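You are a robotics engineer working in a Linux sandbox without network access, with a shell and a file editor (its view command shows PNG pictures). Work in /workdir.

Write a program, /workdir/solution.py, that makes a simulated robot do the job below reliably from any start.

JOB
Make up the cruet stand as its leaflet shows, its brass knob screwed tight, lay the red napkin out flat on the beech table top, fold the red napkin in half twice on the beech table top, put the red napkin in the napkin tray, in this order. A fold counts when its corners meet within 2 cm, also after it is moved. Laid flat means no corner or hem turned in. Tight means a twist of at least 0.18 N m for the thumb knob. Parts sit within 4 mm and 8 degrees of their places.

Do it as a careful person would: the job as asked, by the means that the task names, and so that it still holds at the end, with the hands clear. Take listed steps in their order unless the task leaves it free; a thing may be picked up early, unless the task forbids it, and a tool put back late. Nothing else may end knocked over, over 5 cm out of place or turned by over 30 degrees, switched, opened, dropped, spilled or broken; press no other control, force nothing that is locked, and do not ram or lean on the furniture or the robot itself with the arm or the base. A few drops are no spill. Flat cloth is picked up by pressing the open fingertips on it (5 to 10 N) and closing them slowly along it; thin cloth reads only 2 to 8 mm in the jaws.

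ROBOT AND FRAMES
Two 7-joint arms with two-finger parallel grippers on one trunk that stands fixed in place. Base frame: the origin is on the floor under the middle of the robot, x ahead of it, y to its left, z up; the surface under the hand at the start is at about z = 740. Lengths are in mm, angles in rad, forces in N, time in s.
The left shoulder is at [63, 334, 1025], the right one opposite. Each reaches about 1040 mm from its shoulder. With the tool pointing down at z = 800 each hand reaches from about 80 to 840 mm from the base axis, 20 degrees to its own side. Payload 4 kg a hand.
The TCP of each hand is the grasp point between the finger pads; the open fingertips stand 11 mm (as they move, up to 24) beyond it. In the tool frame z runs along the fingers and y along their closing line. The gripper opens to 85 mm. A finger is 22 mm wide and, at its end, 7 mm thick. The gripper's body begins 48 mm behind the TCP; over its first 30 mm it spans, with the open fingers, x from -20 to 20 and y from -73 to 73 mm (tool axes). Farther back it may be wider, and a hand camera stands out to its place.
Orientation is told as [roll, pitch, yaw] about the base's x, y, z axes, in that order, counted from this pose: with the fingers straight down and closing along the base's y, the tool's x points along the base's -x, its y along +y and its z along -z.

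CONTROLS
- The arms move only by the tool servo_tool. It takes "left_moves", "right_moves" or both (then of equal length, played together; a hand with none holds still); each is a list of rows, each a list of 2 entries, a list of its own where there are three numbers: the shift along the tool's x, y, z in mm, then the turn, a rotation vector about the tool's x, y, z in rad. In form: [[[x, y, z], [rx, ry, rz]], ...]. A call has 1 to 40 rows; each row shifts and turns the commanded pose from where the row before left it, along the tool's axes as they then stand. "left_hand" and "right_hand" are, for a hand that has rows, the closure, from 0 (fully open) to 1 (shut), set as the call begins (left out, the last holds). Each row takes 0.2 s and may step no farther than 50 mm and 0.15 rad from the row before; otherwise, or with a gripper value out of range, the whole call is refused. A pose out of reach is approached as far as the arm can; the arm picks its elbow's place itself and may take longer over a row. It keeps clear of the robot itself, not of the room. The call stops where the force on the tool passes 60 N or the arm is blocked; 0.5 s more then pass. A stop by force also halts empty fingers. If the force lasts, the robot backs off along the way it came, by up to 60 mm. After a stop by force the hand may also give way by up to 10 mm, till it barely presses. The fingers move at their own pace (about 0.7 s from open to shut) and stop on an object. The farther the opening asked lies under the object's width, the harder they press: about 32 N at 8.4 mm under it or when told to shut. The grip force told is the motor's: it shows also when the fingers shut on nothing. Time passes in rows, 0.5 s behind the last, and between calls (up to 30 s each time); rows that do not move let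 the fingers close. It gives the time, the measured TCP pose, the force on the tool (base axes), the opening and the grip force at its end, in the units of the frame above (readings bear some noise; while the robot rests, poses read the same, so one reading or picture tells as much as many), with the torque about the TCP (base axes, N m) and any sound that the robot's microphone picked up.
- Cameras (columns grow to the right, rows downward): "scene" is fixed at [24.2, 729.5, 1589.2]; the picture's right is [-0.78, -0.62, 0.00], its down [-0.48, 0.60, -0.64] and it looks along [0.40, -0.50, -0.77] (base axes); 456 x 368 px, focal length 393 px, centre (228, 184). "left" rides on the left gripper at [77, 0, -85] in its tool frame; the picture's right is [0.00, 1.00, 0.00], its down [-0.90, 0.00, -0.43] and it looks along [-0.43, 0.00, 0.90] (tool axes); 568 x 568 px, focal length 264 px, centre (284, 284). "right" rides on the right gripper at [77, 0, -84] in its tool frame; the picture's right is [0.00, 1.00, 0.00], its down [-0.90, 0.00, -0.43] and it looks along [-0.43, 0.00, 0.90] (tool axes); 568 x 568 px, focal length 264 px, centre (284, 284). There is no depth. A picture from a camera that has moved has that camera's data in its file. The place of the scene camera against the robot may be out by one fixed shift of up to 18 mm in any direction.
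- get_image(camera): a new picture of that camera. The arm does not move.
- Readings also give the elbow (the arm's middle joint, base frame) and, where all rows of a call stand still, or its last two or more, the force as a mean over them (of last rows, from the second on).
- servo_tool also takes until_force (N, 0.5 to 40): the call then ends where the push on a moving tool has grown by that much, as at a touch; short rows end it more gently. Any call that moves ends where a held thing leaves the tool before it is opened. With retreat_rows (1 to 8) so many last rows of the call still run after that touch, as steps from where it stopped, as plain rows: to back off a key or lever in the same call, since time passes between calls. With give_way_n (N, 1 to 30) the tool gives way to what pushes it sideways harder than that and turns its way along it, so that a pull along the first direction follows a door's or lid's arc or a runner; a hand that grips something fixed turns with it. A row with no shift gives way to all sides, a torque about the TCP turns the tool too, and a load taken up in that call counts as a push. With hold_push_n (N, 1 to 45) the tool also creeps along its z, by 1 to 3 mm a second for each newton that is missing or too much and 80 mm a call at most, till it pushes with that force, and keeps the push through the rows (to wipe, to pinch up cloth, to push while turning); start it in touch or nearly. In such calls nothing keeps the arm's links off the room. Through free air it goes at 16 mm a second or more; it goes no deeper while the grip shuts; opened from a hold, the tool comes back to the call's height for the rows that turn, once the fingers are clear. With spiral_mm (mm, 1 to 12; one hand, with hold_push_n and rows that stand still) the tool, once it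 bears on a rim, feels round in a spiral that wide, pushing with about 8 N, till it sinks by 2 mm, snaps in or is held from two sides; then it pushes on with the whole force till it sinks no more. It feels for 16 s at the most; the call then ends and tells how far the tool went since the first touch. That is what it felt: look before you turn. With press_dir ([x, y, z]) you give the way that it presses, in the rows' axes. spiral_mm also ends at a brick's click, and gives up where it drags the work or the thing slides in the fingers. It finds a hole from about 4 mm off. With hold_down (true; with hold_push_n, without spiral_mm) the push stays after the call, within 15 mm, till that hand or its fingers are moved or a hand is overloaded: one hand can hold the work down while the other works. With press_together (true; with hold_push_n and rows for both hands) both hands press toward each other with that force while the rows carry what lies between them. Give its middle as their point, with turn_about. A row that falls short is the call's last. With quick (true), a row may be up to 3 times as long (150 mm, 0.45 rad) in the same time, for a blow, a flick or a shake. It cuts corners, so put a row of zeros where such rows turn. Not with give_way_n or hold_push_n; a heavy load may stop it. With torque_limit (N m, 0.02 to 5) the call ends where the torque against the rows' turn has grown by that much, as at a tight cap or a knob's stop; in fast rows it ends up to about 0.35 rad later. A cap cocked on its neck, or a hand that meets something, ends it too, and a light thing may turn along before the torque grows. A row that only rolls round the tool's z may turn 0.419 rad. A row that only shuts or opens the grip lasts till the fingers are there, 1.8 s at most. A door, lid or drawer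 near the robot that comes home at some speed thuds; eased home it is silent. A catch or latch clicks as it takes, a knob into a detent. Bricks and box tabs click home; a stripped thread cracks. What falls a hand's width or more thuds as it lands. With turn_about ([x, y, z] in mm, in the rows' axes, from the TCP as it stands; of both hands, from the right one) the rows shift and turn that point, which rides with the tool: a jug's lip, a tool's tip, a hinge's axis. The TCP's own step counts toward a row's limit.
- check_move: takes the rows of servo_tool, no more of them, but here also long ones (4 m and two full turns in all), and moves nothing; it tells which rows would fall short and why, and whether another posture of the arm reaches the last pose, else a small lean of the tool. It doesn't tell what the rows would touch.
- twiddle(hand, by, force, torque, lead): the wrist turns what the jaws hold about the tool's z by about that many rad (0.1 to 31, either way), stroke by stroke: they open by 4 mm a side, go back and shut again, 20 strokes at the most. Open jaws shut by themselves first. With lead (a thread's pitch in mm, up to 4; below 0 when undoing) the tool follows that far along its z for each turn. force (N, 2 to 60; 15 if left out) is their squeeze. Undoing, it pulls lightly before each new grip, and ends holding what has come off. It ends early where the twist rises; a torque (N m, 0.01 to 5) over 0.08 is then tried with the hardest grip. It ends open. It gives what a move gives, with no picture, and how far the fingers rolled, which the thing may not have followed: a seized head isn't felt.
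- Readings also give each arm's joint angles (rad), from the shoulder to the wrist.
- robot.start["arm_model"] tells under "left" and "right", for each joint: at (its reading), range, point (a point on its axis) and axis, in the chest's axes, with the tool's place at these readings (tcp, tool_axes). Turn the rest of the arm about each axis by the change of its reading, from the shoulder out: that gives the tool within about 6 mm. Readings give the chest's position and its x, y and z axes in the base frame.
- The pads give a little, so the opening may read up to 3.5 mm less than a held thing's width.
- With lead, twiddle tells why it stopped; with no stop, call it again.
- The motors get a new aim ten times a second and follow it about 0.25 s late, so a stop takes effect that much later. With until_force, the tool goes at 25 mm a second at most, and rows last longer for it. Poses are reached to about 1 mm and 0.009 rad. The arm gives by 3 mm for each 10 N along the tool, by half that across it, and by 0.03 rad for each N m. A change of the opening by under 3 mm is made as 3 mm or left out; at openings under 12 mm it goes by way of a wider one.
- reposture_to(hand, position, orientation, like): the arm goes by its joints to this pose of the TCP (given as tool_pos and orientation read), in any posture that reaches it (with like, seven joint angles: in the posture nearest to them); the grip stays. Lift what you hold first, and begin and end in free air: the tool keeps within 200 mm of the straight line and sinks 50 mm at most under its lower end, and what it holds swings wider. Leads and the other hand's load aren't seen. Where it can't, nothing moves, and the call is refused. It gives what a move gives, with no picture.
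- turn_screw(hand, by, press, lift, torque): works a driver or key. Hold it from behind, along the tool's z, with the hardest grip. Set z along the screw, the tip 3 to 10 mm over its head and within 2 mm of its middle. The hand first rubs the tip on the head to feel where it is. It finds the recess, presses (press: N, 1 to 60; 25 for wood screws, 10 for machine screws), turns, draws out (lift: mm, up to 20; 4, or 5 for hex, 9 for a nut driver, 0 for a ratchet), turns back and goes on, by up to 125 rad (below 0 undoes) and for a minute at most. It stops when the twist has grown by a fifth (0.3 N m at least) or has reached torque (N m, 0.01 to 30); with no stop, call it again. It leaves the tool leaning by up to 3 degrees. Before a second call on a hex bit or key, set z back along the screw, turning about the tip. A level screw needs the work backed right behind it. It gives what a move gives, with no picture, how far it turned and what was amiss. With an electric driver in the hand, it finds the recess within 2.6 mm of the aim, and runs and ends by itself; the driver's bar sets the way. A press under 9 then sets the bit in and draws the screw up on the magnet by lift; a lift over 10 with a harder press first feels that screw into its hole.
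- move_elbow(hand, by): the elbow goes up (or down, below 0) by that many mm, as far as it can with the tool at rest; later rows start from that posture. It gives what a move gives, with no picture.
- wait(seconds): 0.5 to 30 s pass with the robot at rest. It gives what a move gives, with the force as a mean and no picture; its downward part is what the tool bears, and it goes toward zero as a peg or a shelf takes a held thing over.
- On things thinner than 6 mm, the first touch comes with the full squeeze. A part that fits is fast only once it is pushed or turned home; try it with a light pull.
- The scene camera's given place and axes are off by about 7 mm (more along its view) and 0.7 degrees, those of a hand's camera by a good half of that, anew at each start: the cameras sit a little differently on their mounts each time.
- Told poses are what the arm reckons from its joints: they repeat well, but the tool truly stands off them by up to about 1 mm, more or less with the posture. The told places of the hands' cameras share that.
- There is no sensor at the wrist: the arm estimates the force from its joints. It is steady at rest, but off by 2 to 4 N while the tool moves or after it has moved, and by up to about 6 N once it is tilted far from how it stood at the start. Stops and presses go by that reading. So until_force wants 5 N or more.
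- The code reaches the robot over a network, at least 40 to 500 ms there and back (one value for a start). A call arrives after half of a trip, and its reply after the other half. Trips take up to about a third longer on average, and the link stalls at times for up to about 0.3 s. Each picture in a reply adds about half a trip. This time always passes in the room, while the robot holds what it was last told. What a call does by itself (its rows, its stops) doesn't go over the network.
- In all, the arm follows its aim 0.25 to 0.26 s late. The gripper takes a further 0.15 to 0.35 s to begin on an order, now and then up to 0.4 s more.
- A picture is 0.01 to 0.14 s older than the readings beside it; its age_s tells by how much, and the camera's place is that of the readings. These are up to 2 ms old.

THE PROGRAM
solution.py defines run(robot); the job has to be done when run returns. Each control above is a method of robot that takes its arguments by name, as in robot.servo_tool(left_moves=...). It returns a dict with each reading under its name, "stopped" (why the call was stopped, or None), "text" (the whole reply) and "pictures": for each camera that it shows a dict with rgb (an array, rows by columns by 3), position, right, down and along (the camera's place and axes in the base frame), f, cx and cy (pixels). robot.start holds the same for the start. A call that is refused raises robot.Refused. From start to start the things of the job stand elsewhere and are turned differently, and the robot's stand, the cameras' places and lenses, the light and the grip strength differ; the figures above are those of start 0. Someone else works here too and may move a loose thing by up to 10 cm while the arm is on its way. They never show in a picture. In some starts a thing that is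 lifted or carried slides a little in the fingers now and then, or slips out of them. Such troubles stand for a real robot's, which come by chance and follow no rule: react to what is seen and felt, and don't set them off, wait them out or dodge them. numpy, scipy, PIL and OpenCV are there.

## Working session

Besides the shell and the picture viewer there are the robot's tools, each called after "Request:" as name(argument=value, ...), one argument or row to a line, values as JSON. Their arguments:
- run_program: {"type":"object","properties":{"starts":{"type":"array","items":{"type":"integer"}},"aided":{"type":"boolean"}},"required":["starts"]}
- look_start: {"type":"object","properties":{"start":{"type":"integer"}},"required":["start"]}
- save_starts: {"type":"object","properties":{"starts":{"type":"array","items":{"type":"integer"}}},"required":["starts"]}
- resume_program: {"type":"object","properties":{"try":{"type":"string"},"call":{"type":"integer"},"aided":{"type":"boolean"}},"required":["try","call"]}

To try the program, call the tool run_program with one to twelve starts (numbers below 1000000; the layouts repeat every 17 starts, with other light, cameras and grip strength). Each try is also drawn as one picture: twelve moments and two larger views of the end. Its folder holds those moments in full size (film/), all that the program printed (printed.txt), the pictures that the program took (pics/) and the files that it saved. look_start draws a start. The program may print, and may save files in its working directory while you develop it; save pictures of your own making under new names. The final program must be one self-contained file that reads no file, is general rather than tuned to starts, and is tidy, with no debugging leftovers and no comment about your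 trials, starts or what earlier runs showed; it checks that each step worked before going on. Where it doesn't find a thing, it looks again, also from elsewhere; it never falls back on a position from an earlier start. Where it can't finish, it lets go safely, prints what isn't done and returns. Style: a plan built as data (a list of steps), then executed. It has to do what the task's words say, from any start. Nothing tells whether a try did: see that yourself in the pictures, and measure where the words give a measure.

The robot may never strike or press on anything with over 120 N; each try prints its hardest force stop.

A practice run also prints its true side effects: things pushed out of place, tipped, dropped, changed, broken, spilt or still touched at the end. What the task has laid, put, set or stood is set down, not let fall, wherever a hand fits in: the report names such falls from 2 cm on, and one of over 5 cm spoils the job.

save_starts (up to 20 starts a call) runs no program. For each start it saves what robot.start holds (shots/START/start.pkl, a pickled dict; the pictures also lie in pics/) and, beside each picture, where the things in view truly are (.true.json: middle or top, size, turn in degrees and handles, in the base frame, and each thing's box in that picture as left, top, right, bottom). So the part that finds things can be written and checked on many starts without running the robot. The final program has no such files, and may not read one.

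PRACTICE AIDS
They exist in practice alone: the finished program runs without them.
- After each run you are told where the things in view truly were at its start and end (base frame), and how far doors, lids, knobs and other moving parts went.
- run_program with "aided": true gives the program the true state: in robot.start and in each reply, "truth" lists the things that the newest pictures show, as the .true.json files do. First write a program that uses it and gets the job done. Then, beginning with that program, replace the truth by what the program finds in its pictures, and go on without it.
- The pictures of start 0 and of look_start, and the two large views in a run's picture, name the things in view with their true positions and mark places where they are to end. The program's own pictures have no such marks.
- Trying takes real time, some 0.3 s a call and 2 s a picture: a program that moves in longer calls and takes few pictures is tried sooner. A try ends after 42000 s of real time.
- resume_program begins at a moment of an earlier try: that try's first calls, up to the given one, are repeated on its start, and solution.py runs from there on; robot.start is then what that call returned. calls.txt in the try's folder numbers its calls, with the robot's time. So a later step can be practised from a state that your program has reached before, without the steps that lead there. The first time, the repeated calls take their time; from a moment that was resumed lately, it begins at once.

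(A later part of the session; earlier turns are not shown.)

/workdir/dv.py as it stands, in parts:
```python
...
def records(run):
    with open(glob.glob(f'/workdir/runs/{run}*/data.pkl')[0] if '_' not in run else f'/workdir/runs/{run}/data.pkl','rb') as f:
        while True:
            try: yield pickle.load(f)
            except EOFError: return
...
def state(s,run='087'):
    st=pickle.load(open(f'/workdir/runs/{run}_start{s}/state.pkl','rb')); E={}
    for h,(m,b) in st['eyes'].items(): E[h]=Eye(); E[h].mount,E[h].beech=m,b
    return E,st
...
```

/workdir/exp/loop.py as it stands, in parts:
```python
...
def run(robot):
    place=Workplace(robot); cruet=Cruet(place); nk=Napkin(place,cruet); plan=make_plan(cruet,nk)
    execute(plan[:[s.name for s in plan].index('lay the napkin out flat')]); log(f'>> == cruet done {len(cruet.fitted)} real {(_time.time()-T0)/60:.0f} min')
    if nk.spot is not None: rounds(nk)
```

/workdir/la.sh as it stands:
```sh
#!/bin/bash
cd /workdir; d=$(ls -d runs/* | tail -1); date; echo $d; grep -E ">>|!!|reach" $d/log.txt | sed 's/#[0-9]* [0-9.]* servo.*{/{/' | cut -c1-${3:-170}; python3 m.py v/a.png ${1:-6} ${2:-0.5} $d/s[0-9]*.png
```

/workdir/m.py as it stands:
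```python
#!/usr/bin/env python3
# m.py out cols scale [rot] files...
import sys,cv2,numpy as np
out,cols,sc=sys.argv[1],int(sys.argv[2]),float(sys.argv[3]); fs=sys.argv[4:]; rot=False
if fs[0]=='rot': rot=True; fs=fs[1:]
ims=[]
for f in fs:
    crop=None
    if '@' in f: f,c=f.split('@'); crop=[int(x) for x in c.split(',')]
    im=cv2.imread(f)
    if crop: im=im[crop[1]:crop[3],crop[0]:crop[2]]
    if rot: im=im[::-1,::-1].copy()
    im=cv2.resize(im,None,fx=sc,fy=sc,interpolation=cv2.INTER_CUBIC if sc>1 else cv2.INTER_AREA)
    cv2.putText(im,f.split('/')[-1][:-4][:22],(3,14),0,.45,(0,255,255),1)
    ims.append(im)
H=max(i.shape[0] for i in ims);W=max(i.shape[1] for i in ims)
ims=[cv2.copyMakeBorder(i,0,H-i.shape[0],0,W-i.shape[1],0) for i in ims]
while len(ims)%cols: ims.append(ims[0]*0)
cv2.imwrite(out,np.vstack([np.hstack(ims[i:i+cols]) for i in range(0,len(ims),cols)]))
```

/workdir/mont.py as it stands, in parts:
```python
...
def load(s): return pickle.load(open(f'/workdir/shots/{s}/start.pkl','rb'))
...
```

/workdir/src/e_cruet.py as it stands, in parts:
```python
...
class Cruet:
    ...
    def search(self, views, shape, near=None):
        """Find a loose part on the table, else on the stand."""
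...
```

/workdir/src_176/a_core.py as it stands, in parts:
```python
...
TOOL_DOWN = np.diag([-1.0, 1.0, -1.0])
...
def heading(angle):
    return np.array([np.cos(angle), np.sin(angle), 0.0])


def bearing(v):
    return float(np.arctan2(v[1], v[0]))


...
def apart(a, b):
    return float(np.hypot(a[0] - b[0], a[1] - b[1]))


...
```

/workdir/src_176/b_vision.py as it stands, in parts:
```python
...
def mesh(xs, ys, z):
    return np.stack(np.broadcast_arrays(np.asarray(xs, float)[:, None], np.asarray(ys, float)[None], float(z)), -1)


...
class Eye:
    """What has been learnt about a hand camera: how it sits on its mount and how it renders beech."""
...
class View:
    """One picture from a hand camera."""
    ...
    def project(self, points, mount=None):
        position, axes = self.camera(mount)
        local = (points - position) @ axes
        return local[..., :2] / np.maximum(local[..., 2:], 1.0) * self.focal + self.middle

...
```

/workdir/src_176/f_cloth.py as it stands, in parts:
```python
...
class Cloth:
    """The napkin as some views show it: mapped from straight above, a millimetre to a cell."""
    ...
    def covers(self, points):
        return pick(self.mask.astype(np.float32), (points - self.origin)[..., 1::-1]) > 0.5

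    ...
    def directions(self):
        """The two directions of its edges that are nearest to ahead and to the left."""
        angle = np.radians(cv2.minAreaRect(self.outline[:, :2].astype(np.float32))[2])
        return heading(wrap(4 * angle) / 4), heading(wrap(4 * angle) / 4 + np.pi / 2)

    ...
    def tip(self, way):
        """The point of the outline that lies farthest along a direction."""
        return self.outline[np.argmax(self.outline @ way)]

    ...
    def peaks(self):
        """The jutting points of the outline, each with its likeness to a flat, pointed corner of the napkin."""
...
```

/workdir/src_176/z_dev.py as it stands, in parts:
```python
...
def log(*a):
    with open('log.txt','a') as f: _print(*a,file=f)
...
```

View /workdir/v/a.png

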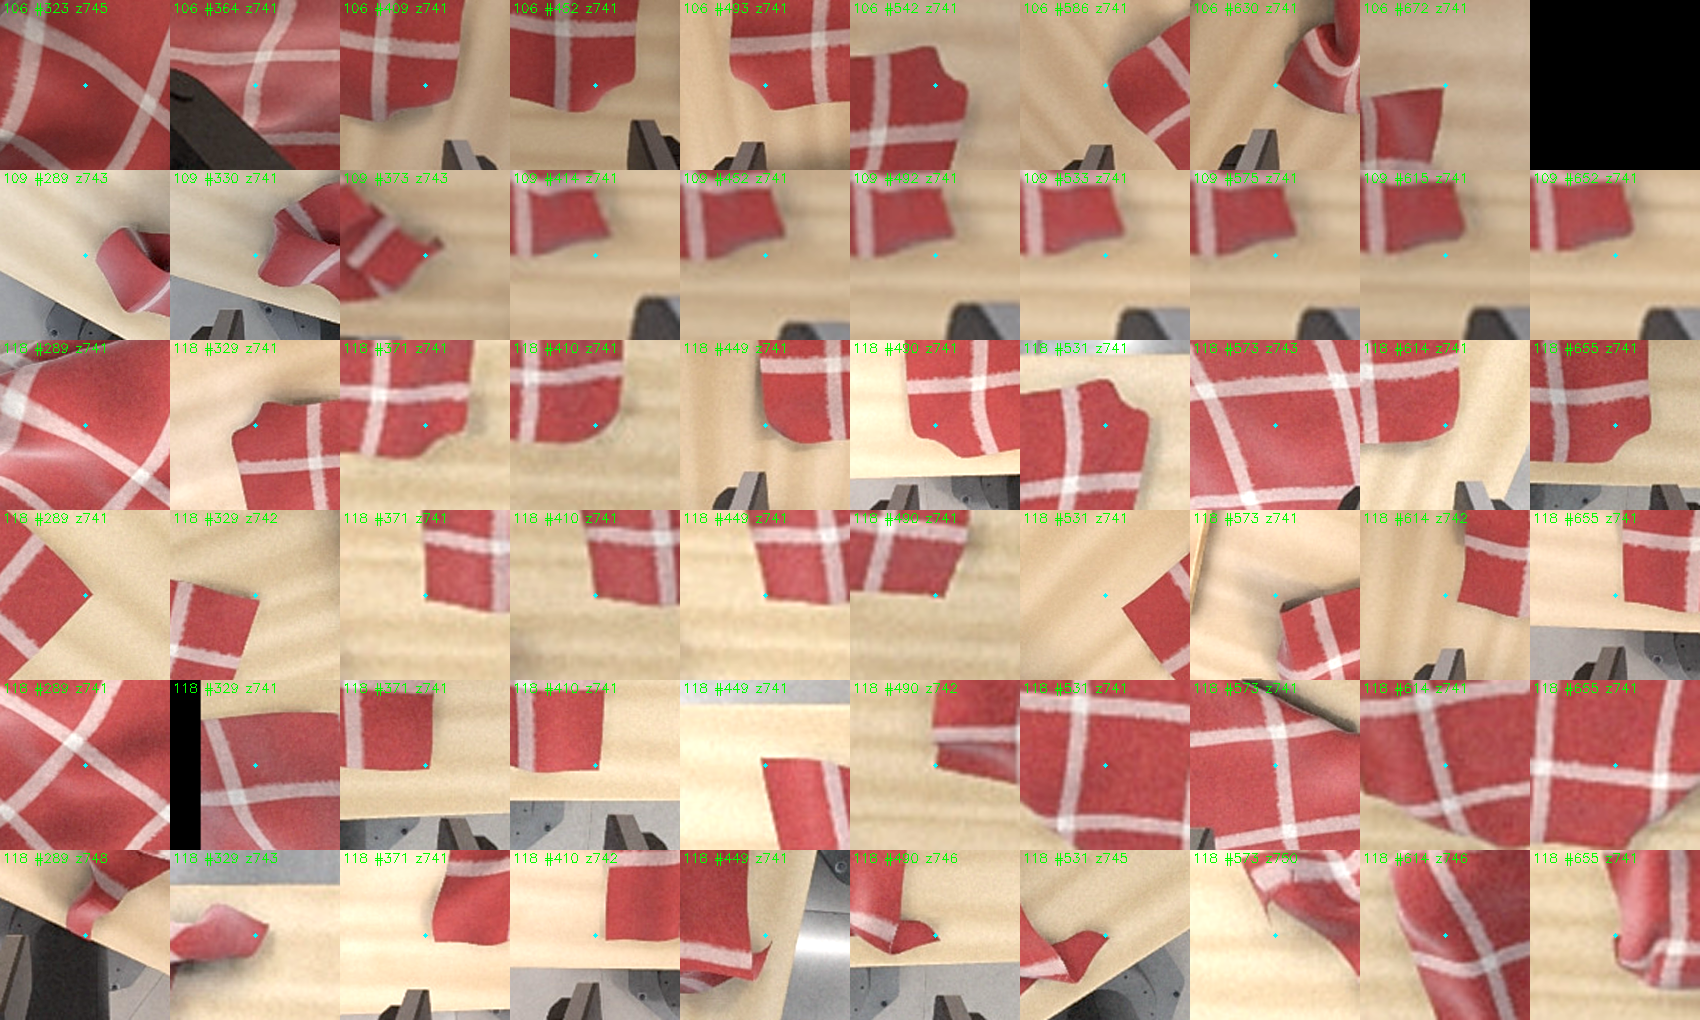

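```bash
cd /workdir && for s in 106 118 109; do grep -h "taut\|>> look" runs/177_start$s/log.txt | sed 's/, /,/g; s/tips.*//; s/ t [0-9.]* open//; s/area [0-9.]*//' | sed -n '6,13p' | cut -c3-120; echo; done; python3 - <<'E'
import re,glob,numpy as np
for f in sorted(glob.glob('/workdir/runs/177*/log.txt')):
    o={}
    go=False
    for l in open(f):
        go=go or 'cruet done' in l
        if not go: continue
        for m in re.finditer(r'([LR])(\d+) \[([-\d.]+), ([-\d.]+), ([-\d.]+)\] \[.*?, .*?, ([-\d.]+)\] q\[.*?\] F\[(-?\d+), (-?\d+), (-?\d+)\] w([\d.]+)',l):
            if 44<float(m.group(10))<50 and int(m.group(2))<=4 and 765<float(m.group(5))<775: o.setdefault(m.group(1),[]).append(int(m.group(9)))
    print(f[-11:-8],{k:(min(v),round(np.mean(v),1),max(v)) for k,v in o.items()})
E
```

```text
 look call 409 0.97  [[673,228,741],[373,186,741],[355,-97,741],[668,-89,741]]
   taut229  #429 [[466,192,1060],[463,-44,1059],[480,-92,811],[504,217,810]] 
 look call 452 0.99  [[319,229,741],[327,-69,741],[621,-109,741],[634,211,741]]
   taut230  #470 [[466,186,1057],[468,-37,1063],[488,-98,817],[507,213,813]] 
 look call 493 1.0  [[323,238,741],[327,-67,741],[624,-107,741],[638,211,741]]
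   taut231  #518 [[466,240,817],[475,185,1073],[466,-51,1060],[515,-64,806]] 
 look call 542 0.99  [[626,253,741],[331,219,741],[322,-84,741],[641,-64,742]]
   taut233  #562 [[493,190,1059],[461,193,823],[470,-87,807],[497,-50,1058]] 

 look call 371 0.97  [[443,190,741],[426,-123,741],[733,-161,741],[734,145,741]]
   taut229  #388 [[566,120,1054],[565,-120,1056],[587,-159,798],[603,135,817]] 
 look call 410 0.98  [[417,159,742],[416,-157,741],[733,-170,741],[727,140,741]]
   taut230  #427 [[562,119,1055],[565,-122,1057],[610,-166,802],[604,134,816]] 
 look call 449 0.95  [[411,105,741],[419,-160,741],[737,-160,741],[712,148,741]]
   taut230  #468 [[573,-146,1055],[576,-169,851],[590,128,807],[559,112,1059]] 
 look call 490 0.96  [[416,-163,746],[683,-179,742],[728,137,741],[426,140,741]]
   taut230  #509 [[572,-125,1065],[593,-166,853],[601,136,817],[567,115,1068]] 

 look call 373 0.61  [[665,283,743],[456,112,741],[623,-146,741],[557,46,742]]
   taut231  #391 [[549,220,806],[534,177,1058],[516,-59,1062],[542,-67,815]] 
 look call 414 0.96  [[690,221,741],[385,223,741],[371,-95,741],[664,-69,741]]
   taut231  #429 [[561,230,806],[522,176,1057],[517,-51,1056],[546,-63,820]] 
 look call 452 0.98  [[679,235,741],[373,222,741],[374,-94,741],[689,-71,741]]
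   taut231  #470 [[560,232,813],[519,177,1056],[517,-48,1057],[551,-68,814]] 
 look call 492 0.98  [[682,234,741],[374,223,741],[373,-93,741],[687,-76,741]]
   taut231  #511 [[553,235,816],[518,177,1057],[517,-58,1056],[550,-68,815]] 

103 {'L': (-1, np.float64(0.7), 2), 'R': (-1, np.float64(-0.4), 0)}
104 {}
105 {'L': (-2, np.float64(-0.6), 1), 'R': (0, np.float64(1.4), 2)}
106 {'L': (0, np.float64(1.1), 2), 'R': (0, np.float64(0.7), 2)}
107 {'L': (-2, np.float64(0.3), 2), 'R': (0, np.float64(1.0), 2)}
108 {'L': (1, np.float64(3.8), 6), 'R': (-2, np.float64(-0.3), 1)}
109 {'L': (-1, np.float64(0.2), 2), 'R': (0, np.float64(0.6), 2)}
110 {'L': (-1, np.float64(0.5), 2), 'R': (0, np.float64(1.2), 3)}
111 {'L': (-1, np.float64(0.2), 1), 'R': (-2, np.float64(-0.2), 1)}
114 {'L': (0, np.float64(0.6), 2), 'R': (-1, np.float64(0.0), 1)}
115 {'L': (-1, np.float64(0.4), 2), 'R': (-1, np.float64(-0.1), 2)}
118 {'L': (-1, np.float64(0.6), 2), 'R': (-4, np.float64(-1.1), 1)}
```

```bash
cd /workdir; cat ds.py | head -30; sed -n '/^class View/,/^def /p' src/b_vision.py | head -60; sed -n '/def brink/,/^$/p' src/c_things.py; sed -n '/def obstacles/,/^$/p;/def clear_stand_away/,/^$/p' src/e_cruet.py
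```

```text
"""collect views of strips and packets with both hands open -> ds/RUN.pkl"""
exec(open('/workdir/dv.py').read())
import os,sys
os.makedirs('ds',exist_ok=True)
def spread(C): return max(np.linalg.norm(p-q) for p in C for q in C)
def pairs(C): return min(max(np.linalg.norm(C[a]-C[b]),np.linalg.norm(C[c]-C[d])) for a,b,c,d in ((0,1,3,2),(0,3,1,2)))
for d in sorted(glob.glob('runs/1[2-9]*')+glob.glob('runs/2*')):
    run=d.split('/')[-1]
    if os.path.exists(f'ds/{run}.pkl') or not os.path.exists(d+'/state.pkl') or not os.path.exists(d+'/data.pkl'): continue
    st=pickle.load(open(d+'/state.pkl','rb')); out=[]
    for r in records(run):
        t=[t for t in r['truth'] or [] if t['name']=='red napkin']; h=r['cam']
        if h=='scene' or not t or 'own_corners' not in t[0]: continue
        C=np.array(t[0]['own_corners'])
        if min(r['now'][k+'_grip_width'] for k in HANDS)<30 or C[:,2].max()>775: continue
        kind='packet' if spread(C)<60 and t[0]['lies_open']>0.22 else 'strip' if pairs(C)<45 and spread(C)>280 and t[0]['lies_open']>0.42 else None
        if kind: r['kind']=kind; r['run']=run; out.append(r)
    pickle.dump((st,out),open(f'ds/{run}.pkl','wb'))
class View:
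    """One picture from a hand camera."""

    def __init__(self, picture, eye, tool, opening):
        self.eye, self.tool, self.opening = eye, tool, opening
        self.focal, self.middle = picture["f"], np.array([picture["cx"], picture["cy"]]) - 0.5
        axes = np.array([picture["right"], picture["down"], picture["along"]], float).T
        self.told = np.array(picture["position"], float), Rotation.from_matrix(axes).as_matrix()
        rgb = np.asarray(picture["rgb"], np.float32)
        self.light = np.log(rgb.mean(2) + 10)
        logs = np.log(cv2.GaussianBlur(rgb, (0, 0), 0.6) + 6)
        self.logs = np.dstack([logs.mean(2), logs[..., 0] - logs[..., 1], logs[..., 1] - logs[..., 2]])
        self.channels = np.array([self.light, 1.5 * self.logs[..., 1], self.logs[..., 2]])
        self.cache = {}

    def camera(self, mount=None):
        mount = self.eye.mount if mount is None else mount
        return self.told[0] + self.told[1] @ mount[:3], self.told[1] @ turn(mount[3:])

    def project(self, points, mount=None):
        position, axes = self.camera(mount)
        local = (points - position) @ axes
        return local[..., :2] / np.maximum(local[..., 2:], 1.0) * self.focal + self.middle

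    def from_tool(self, points):
        return self.tool[0] + np.asarray(points, float) @ self.tool[1].T

    def clear(self):
        """1 where the picture is not taken up by the gripper."""
        if "clear" not in self.cache:
            mask = self.cache["clear"] = np.ones(self.light.shape, np.float32)
            for low, high in hand_boxes(self.opening)[:-2]:
                corners = np.array(list(itertools.product(*zip(low - 1.5, high + 1.5))))
                corners[:, 0] = np.minimum(corners[:, 0], 30)
                pixels = np.clip(self.project(self.from_tool(corners)), -2000, 2000)
                cv2.fillConvexPoly(mask, cv2.convexHull(pixels.astype(np.int32)), 0)
            mask[int(0.8 * len(mask)):] = 0
        return self.cache["clear"]

    def colours(self):
        """Log brightness, red/green and green/blue, counted from the beech top's."""
        if "colours" not in self.cache:
            colours = self.cache["colours"] = self.logs - self.eye.beech
            beech = (np.abs(colours) < [0.9, 0.04, 0.06]).all(2) & (self.clear() > 0)
            if beech.sum() > 5000:
                colours[..., 0] -= np.median(colours[beech, 0])
        return self.cache["colours"]

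    def tint(self, name):
        """From -1 where a pixel surely lacks this tint to 1 where it has it; 0 behind the gripper."""
        if name not in self.cache:
            low, high = np.array(TINTS[name]).T
            margin = np.minimum(self.colours() - low, high - self.colours()) / TINT_SOFTNESS
            self.cache[name] = (np.clip(margin.min(2), -1, 1) * self.clear()).astype(np.float32)
        return self.cache[name]

    def tint_at(self, name, points):
        return pick(self.tint(name), self.project(points))

    def sees(self, points):
    def brink(self, view, near):
        """Where the front edge is, as a close view shows it beside a point."""
        xs = self.front + np.arange(-10, 24, 0.5)
        pixels = view.project(mesh(xs, near[1] + np.arange(-15, 60, 3), TABLE))
        steps = [ndimage.gaussian_filter1d(pick(view.colours()[..., channel], pixels), 2, axis=0, order=1) for channel in range(3)]
        return xs[np.argmax(np.abs(np.median(steps, 2)).T @ [1, 2, 2])]

    def obstacles(self, without):
        parts = [part for part in (*self.loose.values(), *self.fitted_parts()) if part.shape is not without]
        return np.vstack([self.stand.cloud(), self.board, self.place.table.leaflet_cloud()]
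                         + [part.cloud() for part in parts])

    def clear_stand_away(self):
        """Move the finished stand to the left, so that the middle of the table is free."""
        arm = self.body.arms[self.hand]
        spots = [spot for spot in self.stand_spots() if arm.stretch(at(spot, 930), TOOL_DOWN) < 0.97]
        if spots:
            best = max(spots, key=lambda spot: spot[1] - 0.1 * apart(spot, self.stand.middle))
            if best[1] > self.stand.middle[1] + 25:
                self.move_stand(best)
```

```bash
cd /workdir && cat dv.py | head -20; cat > fs.py <<'E'
exec(open('/workdir/dv.py').read())
import re,sys
def log(*a): pass
rows=[]
for d in sorted(sum((glob.glob(f'runs/{r}_*') for r in sys.argv[1:]),[])):
    try: st=pickle.load(open(d+'/state.pkl','rb'))
    except FileNotFoundError: continue
    looks=[int(m) for m,a in re.findall(r'>> look call (\d+).*?area ([\d.]+)',open(d+'/log.txt').read()) if float(a)>0.88]
    R={r['n']:r for r in records(d.split('/')[-1])}
    for n in looks:
        vs=[]
        for k in range(n-7,n+1):
            if k in R and R[k]['cam']=='right' and R[k]['now']['right_tool_pos'][2]>1000:
                r=R[k]; e=Eye(); e.mount,e.beech=st['eyes']['right']; p=dict(r['pic']); p['rgb']=cv2.imdecode(p['png'],1)
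                v=View(p,e,(np.array(r['now']['right_tool_pos']),Rotation.from_euler('xyz',r['now']['right_orientation']).as_matrix()@TOOL_DOWN),85); v.rgb=p['rgb']; vs.append(v); T=[t for t in r['truth'] if t['name']=='red napkin'] or T
        cl=Cloth(vs,st['spot'],480); C=np.array(T[0]['own_corners']); pk=cl.peaks(); first=bearing(sum(cl.directions()))
        for q in range(4):
            w=heading(first+q*np.pi/2); tip=cl.tip(w); i=np.argmin([apart(c,tip) for c in C]); p=min(pk,key=lambda p:apart(p.point,tip))
            around=mesh(*[np.arange(-32,33)]*2,0); dep=-around[cl.covers(tip+around)]@w
            g=np.arange(-15,65,0.8); P=tip-g[:,None,None]*heading(first+q*np.pi/2+np.pi/4)-g[:,None]*heading(first+q*np.pi/2-np.pi/4); px=vs[0].project(P).astype(np.float32)
            rows.append((d[-3:],n,i,p.likeness*(apart(p.point,tip)<25),np.sum(dep<dep.min()+10),(tip-C[i])@w,C[i][2]-741,cv2.remap(vs[0].rgb,px[...,0],px[...,1],cv2.INTER_CUBIC)))
rows.sort(key=lambda r:r[3]); ims=[]
for r in [r for r in rows if 0.25<r[3]<0.74 or r[3]>=0.74 and (r[5]>4 or r[6]>5)][:128]:
    im=np.clip(r[7].astype(np.float32)**0.8*3.6,0,255).astype(np.uint8); cv2.putText(im,f'{r[3]*100:.0f} b{r[4]}',(1,82),0,.45,(255,255,255),1); cv2.putText(im,f'c{r[2]} d{r[5]:.0f} z{r[6]:.0f}',(1,97),0,.45,(0,255,255) if r[5]<3 else (255,255,0),1); ims.append(im)
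print(len(rows),len(ims),sum(r[3]<=0.25 for r in rows),np.percentile([r[4] for r in rows if r[3]>0.74],[5,50,95,100]))
ims+=[0*ims[0]]*(-len(ims)%16); cv2.imwrite('v/a.png',np.vstack([np.hstack(ims[i:i+16]) for i in range(0,len(ims),16)])[:,:,::-1])
E
python3 fs.py 169 177
```

```text
"""offline: exec the sources, load the hand views of a run"""
import glob,pickle,cv2,numpy as np,re
exec(''.join(open(f).read() for f in sorted(glob.glob('/workdir/src/[a-y]_*.py'))))
def records(run):
    with open(glob.glob(f'/workdir/runs/{run}*/data.pkl')[0] if '_' not in run else f'/workdir/runs/{run}/data.pkl','rb') as f:
        while True:
            try: yield pickle.load(f)
            except EOFError: return
def eyes(s):
    E={}
    st=pickle.load(open(f'/workdir/shots/{s}/start.pkl','rb'))
    for h in HANDS:
        E[h]=Eye(); ax=Rotation.from_euler('xyz',st[h+'_orientation']).as_matrix()@TOOL_DOWN
        calibrate(E[h],[View(st['pictures'][h],E[h],(np.array(st[h+'_tool_pos']),ax),85)])
    return E
def view(r,E):
    p=dict(r['pic']); p['rgb']=cv2.imdecode(p['png'],1); h=r['cam']; n=r['now']
    v=View(p,E[h],(np.array(n[h+'_tool_pos']),Rotation.from_euler('xyz',n[h+'_orientation']).as_matrix()@TOOL_DOWN),n[h+'_grip_width']); v.rgb=p['rgb']; v.n=r['n']; v.cam=h
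    t=[t for t in r['truth'] or [] if t['name']=='red napkin']; v.C=np.array(t[0]['own_corners']) if t else None; v.open=t[0].get('lies_open') if t else None
    return v
344 97 14 [113. 146. 185. 209.]
```

View /workdir/v/a.png

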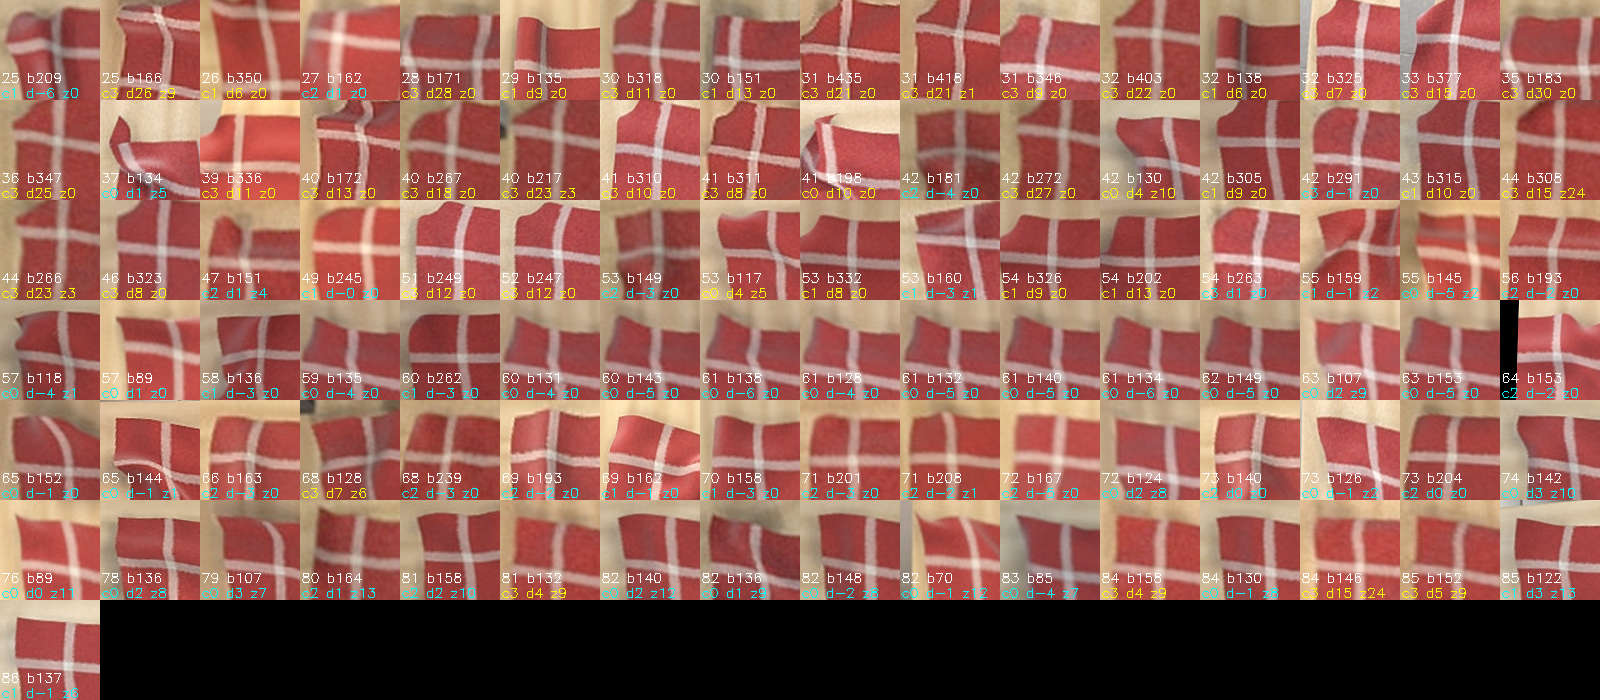

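```bash
cd /workdir && cat > f3.py <<'E'
import re,glob,sys,numpy as np,ast
rows=[]
for f in sorted(sum((glob.glob(f'/workdir/runs/{r}_*/log.txt') for r in sys.argv[1:]),[])):
    C=None;cur={};ear={};G=[]
    for l in open(f):
        m=re.search(r'pic \w+ (\[\[.*\]\])',l)
        if m: C=np.array(ast.literal_eval(m.group(1)))
        m=re.match(r'>>   ear (\w+) (\S+)',l)
        if m: ear[m.group(1)]=m.group(2)
        m=re.match(r'>>   goals (\[.*?\]) (\[.*?\])',l)
        if m: G=[np.array(ast.literal_eval(g)) for g in m.groups()]; CG=C
        m=re.match(r'>>   (pinched|taut\d+|laid|unpinched) +#(\d+).*tips (.*)',l)
        if m:
            t=ast.literal_eval(m.group(3)); cur[m.group(1)[:4]]=(C,[np.array(a[0],float) for a in t],[a[1] for a in t],m.group(1),m.group(2))
        if l.startswith('>> == fold1: True'):
            for h,s in((0,1),(1,-1)):
                Ct,T=cur['taut'][:2]; i=np.linalg.norm(Ct-T[h],axis=1).argmin(); Cl,Tl=cur['laid'][:2]; Cu=cur['unpi'][0]
                j=min((k for k in range(4) if k!=i),key=lambda k:np.linalg.norm(Cu[k]-Cu[i])); F=lambda d:'%3d %3d %2d'%(-d[0],s*d[1],d[2])
                Cp,Tp=cur['pinc'][:2]
                rows.append((i%2,f.split('/')[3][-3:],cur['taut'][4],'LR'[h],f'c{i}',cur['taut'][3][4:],cur['taut'][2][h],'ear %4s'%ear.get(('left','right')[h]),'pin',F(Cp[i]-Tp[h]),'laid',F(Cl[i]-Tl[h]),'open',F(Cu[i]-Tl[h]),'seen',F(G[h]-CG[j])[:7],'moved',F(Cu[j]-CG[j])[:7],'ERR',F(Cu[i]-Cu[j])))
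for r in sorted(rows): print(*r[1:])
E
python3 f3.py 172 176 177; sed -n '/^def hand_boxes/,/^$/p;/^def clearance/,/^$/p' src/*.py; grep -n "self.board" src/*.py | head -5
```

```text
103 476 L c0 229 2.0 ear  4.0 pin  10  13 -1 laid  13  14 -4 open  12  58 -4 seen   0  -1 moved  -2   7 ERR   6   2  1
105 496 L c2 229 2.2 ear  9.0 pin   9  15 -1 laid   9  17 -3 open   8  48 -1 seen   3   1 moved   1  -2 ERR   4   1  3
107 473 L c0 229 2.1 ear  0.0 pin  19  11 -1 laid  20  10 -1 open  22  40 -1 seen   2  -1 moved  -2   1 ERR  18  -8  2
108 411 R c2 230 2.2 ear 11.0 pin   9  15 -2 laid  10  15 -2 open  11  48 -2 seen   2   1 moved   6  11 ERR  -2  -9  2
108 554 R c2 230 2.2 ear  9.0 pin  15  11 -2 laid  15  10 -5 open  16  47 -3 seen   2   1 moved  -2  10 ERR  13  -9  1
108 795 L c2 230 2.2 ear 17.0 pin  22  15 -1 laid  21  17 -3 open  23  39 -3 seen  -2  -1 moved  -2   3 ERR   8 -12  0
110 638 L c0 228 2.0 ear  0.0 pin  14  13 -1 laid  14  16 -3 open  11  51 -2 seen   1  -1 moved   1   1 ERR   7   2  1
111 452 R c2 230 1.9 ear 11.5 pin   9  13 -2 laid   8 -11 -4 open   8 -10 -3 seen   1  -2 moved  -3  -1 ERR   5 -58  0
114 404 L c0 229 2.0 ear  5.0 pin  -5  11 -1 laid  -7   9  0 open  -3  43 -1 seen   1  -2 moved  -1   0 ERR  -6  -5  1
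115 550 L c0 229 2.0 ear  4.0 pin  14  15 -2 laid  15  14 -3 open  12  46 -3 seen  -1  -1 moved  -2   2 ERR  10  -2  0
103 476 R c1 229 2.0 ear  8.5 pin  12  16 -1 laid  12  16 -3 open  12  44 -1 seen   1  -2 moved   1  -2 ERR   3  -3  2
105 496 R c3 229 2.2 ear  8.0 pin   3  17 -2 laid   4  16 -3 open   9  46 -2 seen   6   0 moved   3   3 ERR   1  -5  2
107 473 R c1 229 2.1 ear  6.0 pin  14  16 -1 laid  15  16 -2 open  17  45 -1 seen   0  -2 moved   2  -1 ERR   7  -3  2
108 411 L c1 230 2.2 ear 29.5 pin  24  14 -11 laid  30  14  0 open  30  22  0 seen -20  -2 moved  11  -2 ERR -20 -23  2
108 554 L c1 230 2.2 ear 19.5 pin  25  13 -1 laid  24  16 -4 open  24  39  3 seen   1  -1 moved  10  -6 ERR  -5  -1  6
108 795 R c3 230 2.2 ear 10.0 pin  -2  13 -2 laid   1  14 -2 open   5  54 -4 seen   2   1 moved  -2  15 ERR  -5  -5  1
110 638 R c1 228 2.0 ear  6.5 pin  13  16 -2 laid  14  13 -2 open  17  43  1 seen   5   0 moved   4   2 ERR   6  -4  1
111 452 L c1 230 1.9 ear  9.5 pin  14  15 -1 laid  16  13  1 open  18  42  0 seen   2   2 moved   8   6 ERR  -1  -6  3
114 404 R c1 229 2.0 ear  7.0 pin   9  15 -1 laid  11  14 -1 open  15  45  1 seen   2  -1 moved   0   7 ERR   8  -9  4
115 550 R c1 229 2.0 ear  6.0 pin   9  15 -2 laid  10  13 -5 open  15  45 -5 seen   1   0 moved  -1   6 ERR   7  -7  0
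def hand_boxes(opening):
    """The gripper as boxes (lowest corner, highest corner) in the tool frame."""
    gap, tip = opening / 2, tip_reach(opening)
    finger = [((-11, gap, tip - 8), (11, gap + 7.5, tip)), ((-11, gap, tip - 30), (11, gap + 12, tip - 8)),
              ((-14, gap, tip - 48), (14, gap + 22, tip - 30))]
    mirrored = [((low[0], -high[1], low[2]), (high[0], -low[1], high[2])) for low, high in finger]
    wide = 62 + 0.13 * opening
    rest = [((-20, -wide + 14, -48), (20, -gap, tip - 48)), ((-20, gap, -48), (20, wide - 14, tip - 48)),
            ((-20, -wide, -78), (20, wide, -48)), ((-44, -wide, -110), (44, wide, -78)),
            ((-48, -48, -300), (48, 48, -110)), ((40, -26, -125), (100, 26, -70))]
    return np.array(finger + mirrored + rest, float)

def clearance(position, axes, opening, cloud):
    """The least distance between the gripper in this pose and a cloud of points."""
    boxes, local = hand_boxes(opening), (cloud - position) @ axes
    gaps = np.maximum(np.maximum(boxes[:, :1] - local, local - boxes[:, 1:]), 0)
    return float(np.linalg.norm(gaps, axis=2).min())

src/e_cruet.py:19:        self.stand, self.board, self.held = None, np.zeros((0, 3)), None
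src/e_cruet.py:49:            self.board = fit_board(views, self.loose[POST])
src/e_cruet.py:137:        return np.vstack([self.stand.cloud(), self.board, self.place.table.leaflet_cloud()]
src/e_cruet.py:475:        cloud = np.vstack([self.board, table.leaflet_cloud()[:1]] + [part.cloud() for part in self.loose.values()])
```

```bash
cd /workdir && python3 - <<'E'
import glob,re,subprocess
fs=[]
for s in (105,107,108,110,111):
    f=sorted(glob.glob(f'runs/177_start{s}/s*.png')); i=[k for k,x in enumerate(f) if 'strip' in x][0]
    fs+=[x for x in f[i:] if 'look' in x][:8]
subprocess.run(['python3','m.py','v/a.png','9','0.5',*fs])
E
grep -h "basket\|tray" runs/177_start10[56]/printed.txt | head -5; python3 - <<'E'
import pickle,numpy as np
for s,name in((105,'napkin tray'),(106,'linen basket')):
    f=open(f'/workdir/runs/177_start{s}/data.pkl','rb'); last=None
    while True:
        try: d=pickle.load(f)
        except EOFError: break
        for t in d['truth'] or []:
            if t['name']==name and 'centre' in t:
                c=np.array(t['centre'])
                if last is None or np.abs(c-last[1]).max()>2: print(s,last and last[0],d['n'],c)
                last=d['n'],c
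E
```

```text
105 None 4 [ 408. -220.  754.]
105 334 339 [ 416. -260.  754.]
106 None 70 [ 659. -244.  758.]
106 617 622 [ 664. -275.  758.]
```

View /workdir/v/a.png

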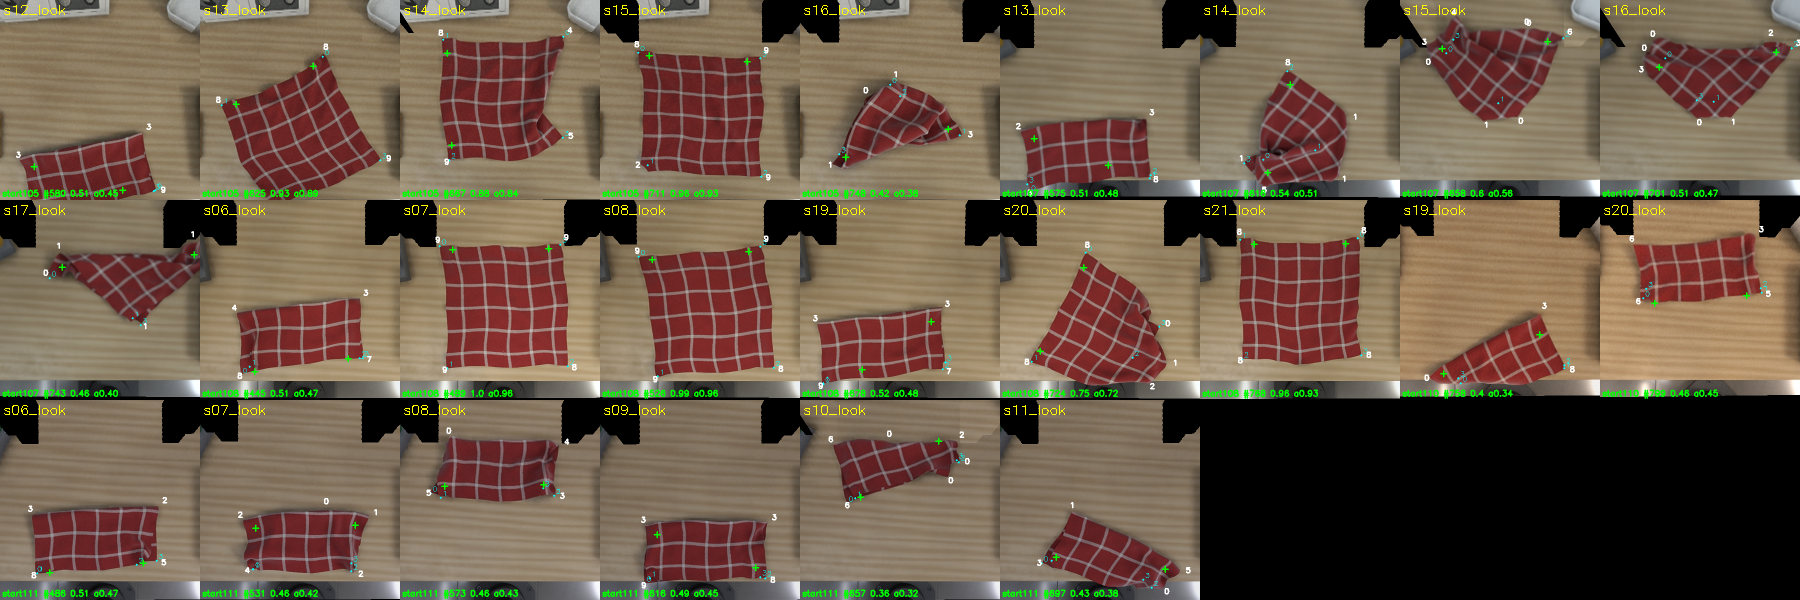

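```bash
cd /workdir && grep -h "pinched\|missed" runs/177_start111/log.txt runs/177_start107/log.txt| sed 's/, /,/g; s/#\([0-9]*\) .*tips/\1/' | cut -c5-90 | tail -22; grep "^#33[4-9]\|look call 32" runs/177_start105/log.txt | sed 's/, /,/g; s/ q\[[^]]*\]//g' | cut -c1-190;  grep "^#6\(1[1-9]\|2[01]\)" runs/177_start106/log.txt | sed 's/, /,/g; s/ q\[[^]]*\]//g; s/servo L.* R/R/' | cut -c1-120; python3 -c "
import pickle
for s in(105,106): print(pickle.load(open(f'runs/177_start{s}/state.pkl','rb'))['boxes'])"
```

```text
 unpinched 610 [([385,167,742],52.4),([384,-107,742],52.1)]
 pinched  628 [([465,135,755],4.2),([384,-106,754],2.3)]
 unpinched 649 [([675,178,742],52.4),([675,-114,743],53.2)]
 pinched  670 [([569,127,742],1.9),([704,-66,742],1.9)]
 unpinched 691 [([385,172,742],52.8),([384,-112,742],52.8)]
 missed right
 pinched  336 [([352,210,744],2.1),([435,-24,743],1.6)]
 unpinched 357 [([335,213,743],52.4),([335,-84,742],52.4)]
 pinched  377 [([565,92,742],2.1),([480,-118,742],2.1)]
 unpinched 398 [([653,201,741],52.0),([652,-71,742],52.0)]
 pinched  419 [([369,180,747],2.1),([373,-33,743],2.1)]
 unpinched 442 [([335,194,742],52.0),([334,-64,742],52.0)]
 pinched  466 [([328,201,742],2.1),([329,-27,742],2.1)]
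 unpinched 497 [([349,190,742],52.0),([351,-84,742],52.0)]
 pinched  589 [([407,236,745],3.2),([338,49,743],1.6)]
 unpinched 610 [([335,186,745],52.9),([335,-58,743],52.0)]
 pinched  629 [([321,146,756],3.7),([544,92,742],2.1)]
 unpinched 650 [([652,199,743],52.0),([653,-74,742],52.4)]
 pinched  671 [([640,212,742],2.1),([660,-59,742],2.1)]
 unpinched 692 [([625,201,742],52.4),([625,-161,742],52.4)]
 pinched  715 [([592,169,742],1.2),([629,-135,742],2.1)]
 unpinched 736 [([624,203,741],52.0),([625,-194,742],52.4)]
#334   pic scene [[349.0,244.0,745.0],[482.0,40.0,741.0],[375.0,-77.0,741.0],[551.0,98.0,743.0]] 0.51
#335 876.2 servo L7 [335.2,231.5,766.4] [0.0,0.0,-3.14] F[-1,-2,6] w3.6 g21.3 R7 [336.6,-82.0,766.9] [0.0,0.0,-3.14] F[0,4,6] w1.4 g21.7  [11s] 
#336 877.4 servo L3 [335.3,241.5,766.6] [-0.0,-0.0,-3.13] F[-1,-1,5] w18.4 g1.4 R3 [334.4,-91.8,766.8] [0.0,0.0,-3.14] F[-1,4,3] w18.0 g1.0  [7s] 
#337 878.6 servo L3 [334.3,250.5,765.0] [0.0,0.0,3.14] F[0,1,4] w36.4 g1.0 R3 [335.1,-100.0,764.9] [-0.0,0.0,-3.14] F[0,2,5] w36.4 g0.4  [6s] 
#338 879.8 servo L3 [334.1,257.4,762.9] [-0.0,-0.0,3.14] F[-2,2,1] w52.9 g0.3 R3 [334.9,-107.8,763.2] [0.0,-0.0,-3.14] F[0,1,4] w52.9 g1.5  [5s] 
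#339   pic scene [[333.0,257.0,743.0],[477.0,45.0,744.0],[376.0,-74.0,741.0],[550.0,99.0,743.0]] 0.51
#611 1401.8 R7 [539.0,-87.5,823.5] [0.0,0.0,-3.14] F[2,4,1] w2.0 g21.0  [9s] 
#612 1404.6 R10 [605.5,-88.8,790.8] [-0.0,-0.0,-3.14] F[1,4,2] w2.0 g21.8  [12s] 
#613 1406.6 R2 [606.8,-81.5,780.9] [0.0,-0.0,-3.14] F[1,1,2] w2.0 g21.9  [9s] 
#614 1407.9 R2 [609.6,-74.3,772.0] [0.0,-0.0,-3.14] F[1,1,2] w2.0 g21.6  [5s] 
#615 1409.2 R2 [621.6,-73.7,767.3] [0.0,-0.0,3.14] F[1,2,1] w2.0 g21.4  [6s] 
#616 1410.4 R2 [624.9,-85.6,768.3] [-0.0,0.0,3.14] F[1,6,0] w2.0 g22.2  [6s] 
#617   pic scene [[555.0,5.0,741.0],[633.0,246.0,741.0],[392.0,66.0,741.0],[542.0,-131.0,744.0]] 0.67
#618 1413.2 R7 [626.0,-85.0,765.7] [-0.0,0.0,3.14] F[0,4,6] w2.0 g22.1  [10s] 
#619 1414.7 R3 [625.3,-97.4,765.5] [0.0,0.0,3.14] F[1,4,4] w18.0 g0.1  [6s] 
#620 1416.1 R3 [625.1,-105.2,764.4] [0.0,-0.0,3.14] F[0,3,4] w36.0 g0.0  [5s] 
#621 1418.1 R3 [624.4,-113.1,761.8] [-0.0,0.0,3.14] F[1,3,4] w52.5 g0.0  [7s] 
[(array([ 409.60836166, -220.20593873,  745.        ]), np.float64(0.002931652314894345)), (array([ 735.06360924, -198.34400467,  755.        ]), np.float64(-0.5313292162274541))]
[(array([ 409.24867583, -265.72533197,  745.        ]), np.float64(0.001966484723982486)), (array([ 663.51453702, -243.35300494,  755.        ]), np.float64(-0.08473278490758376))]
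```

```bash
cd /workdir && grep -h "taut\| pinched" runs/177_start111/log.txt | sed 's/, /,/g' | cut -c5-170 | tail -10
```

```text
 pinched  #503 01 [368,154,741] [3,-1,1] 32 [400,-88,741] [-9,9,12] tips [([375,153,742],2.3),([394,-78,753],2.7)]
 taut231  #508 01 [523,147,1073] [3,-1,1] 32 [538,-83,1058] [-11,-3,16] tips [([530,146,1074],2.3),([531,-85,1074],2.7)]
 pinched  #545 01 [381,176,741] [-1,-1,10] 32 [399,-111,741] [4,-21,0] tips [([483,140,742],2.3),([496,-92,746],2.7)]
 taut230  #550 [[481,192,979],[491,180,1002],[501,-115,1013],[564,-95,940]] tips [([528,146,1075],2.3),([529,-85,1073],2.3)]
 pinched  #589 01 [563,164,744] [8,-2,15] 32 [588,-82,740] [-25,2,3] tips [([592,161,742],1.9),([590,-68,744],2.7)]
 taut229  #594 01 [501,149,1077] [8,-3,13] 32 [516,-100,1061] [-15,4,11] tips [([530,145,1074],1.9),([529,-84,1074],2.7)]
 pinched  #628 01 [355,177,741] [6,-33,12] 32 [367,-115,743] [-4,3,2] tips [([465,135,755],4.2),([384,-106,754],2.3)]
 taut250  #633 01 [498,156,978] [-30,-11,26] 32 [514,-108,1059] [-4,2,3] tips [([532,154,1075],3.0),([528,-95,1071],2.3)]
 pinched  #670 01 [562,140,741] [21,-2,14] 32 [658,-109,751] [-14,19,20] tips [([569,127,742],1.9),([704,-66,742],1.9)]
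 taut241  #675 01 [530,155,1060] [16,-5,28] 23 [479,-67,1076] [-12,-24,2] tips [([528,149,1075],1.9),([531,-92,1075],1.9)]
```

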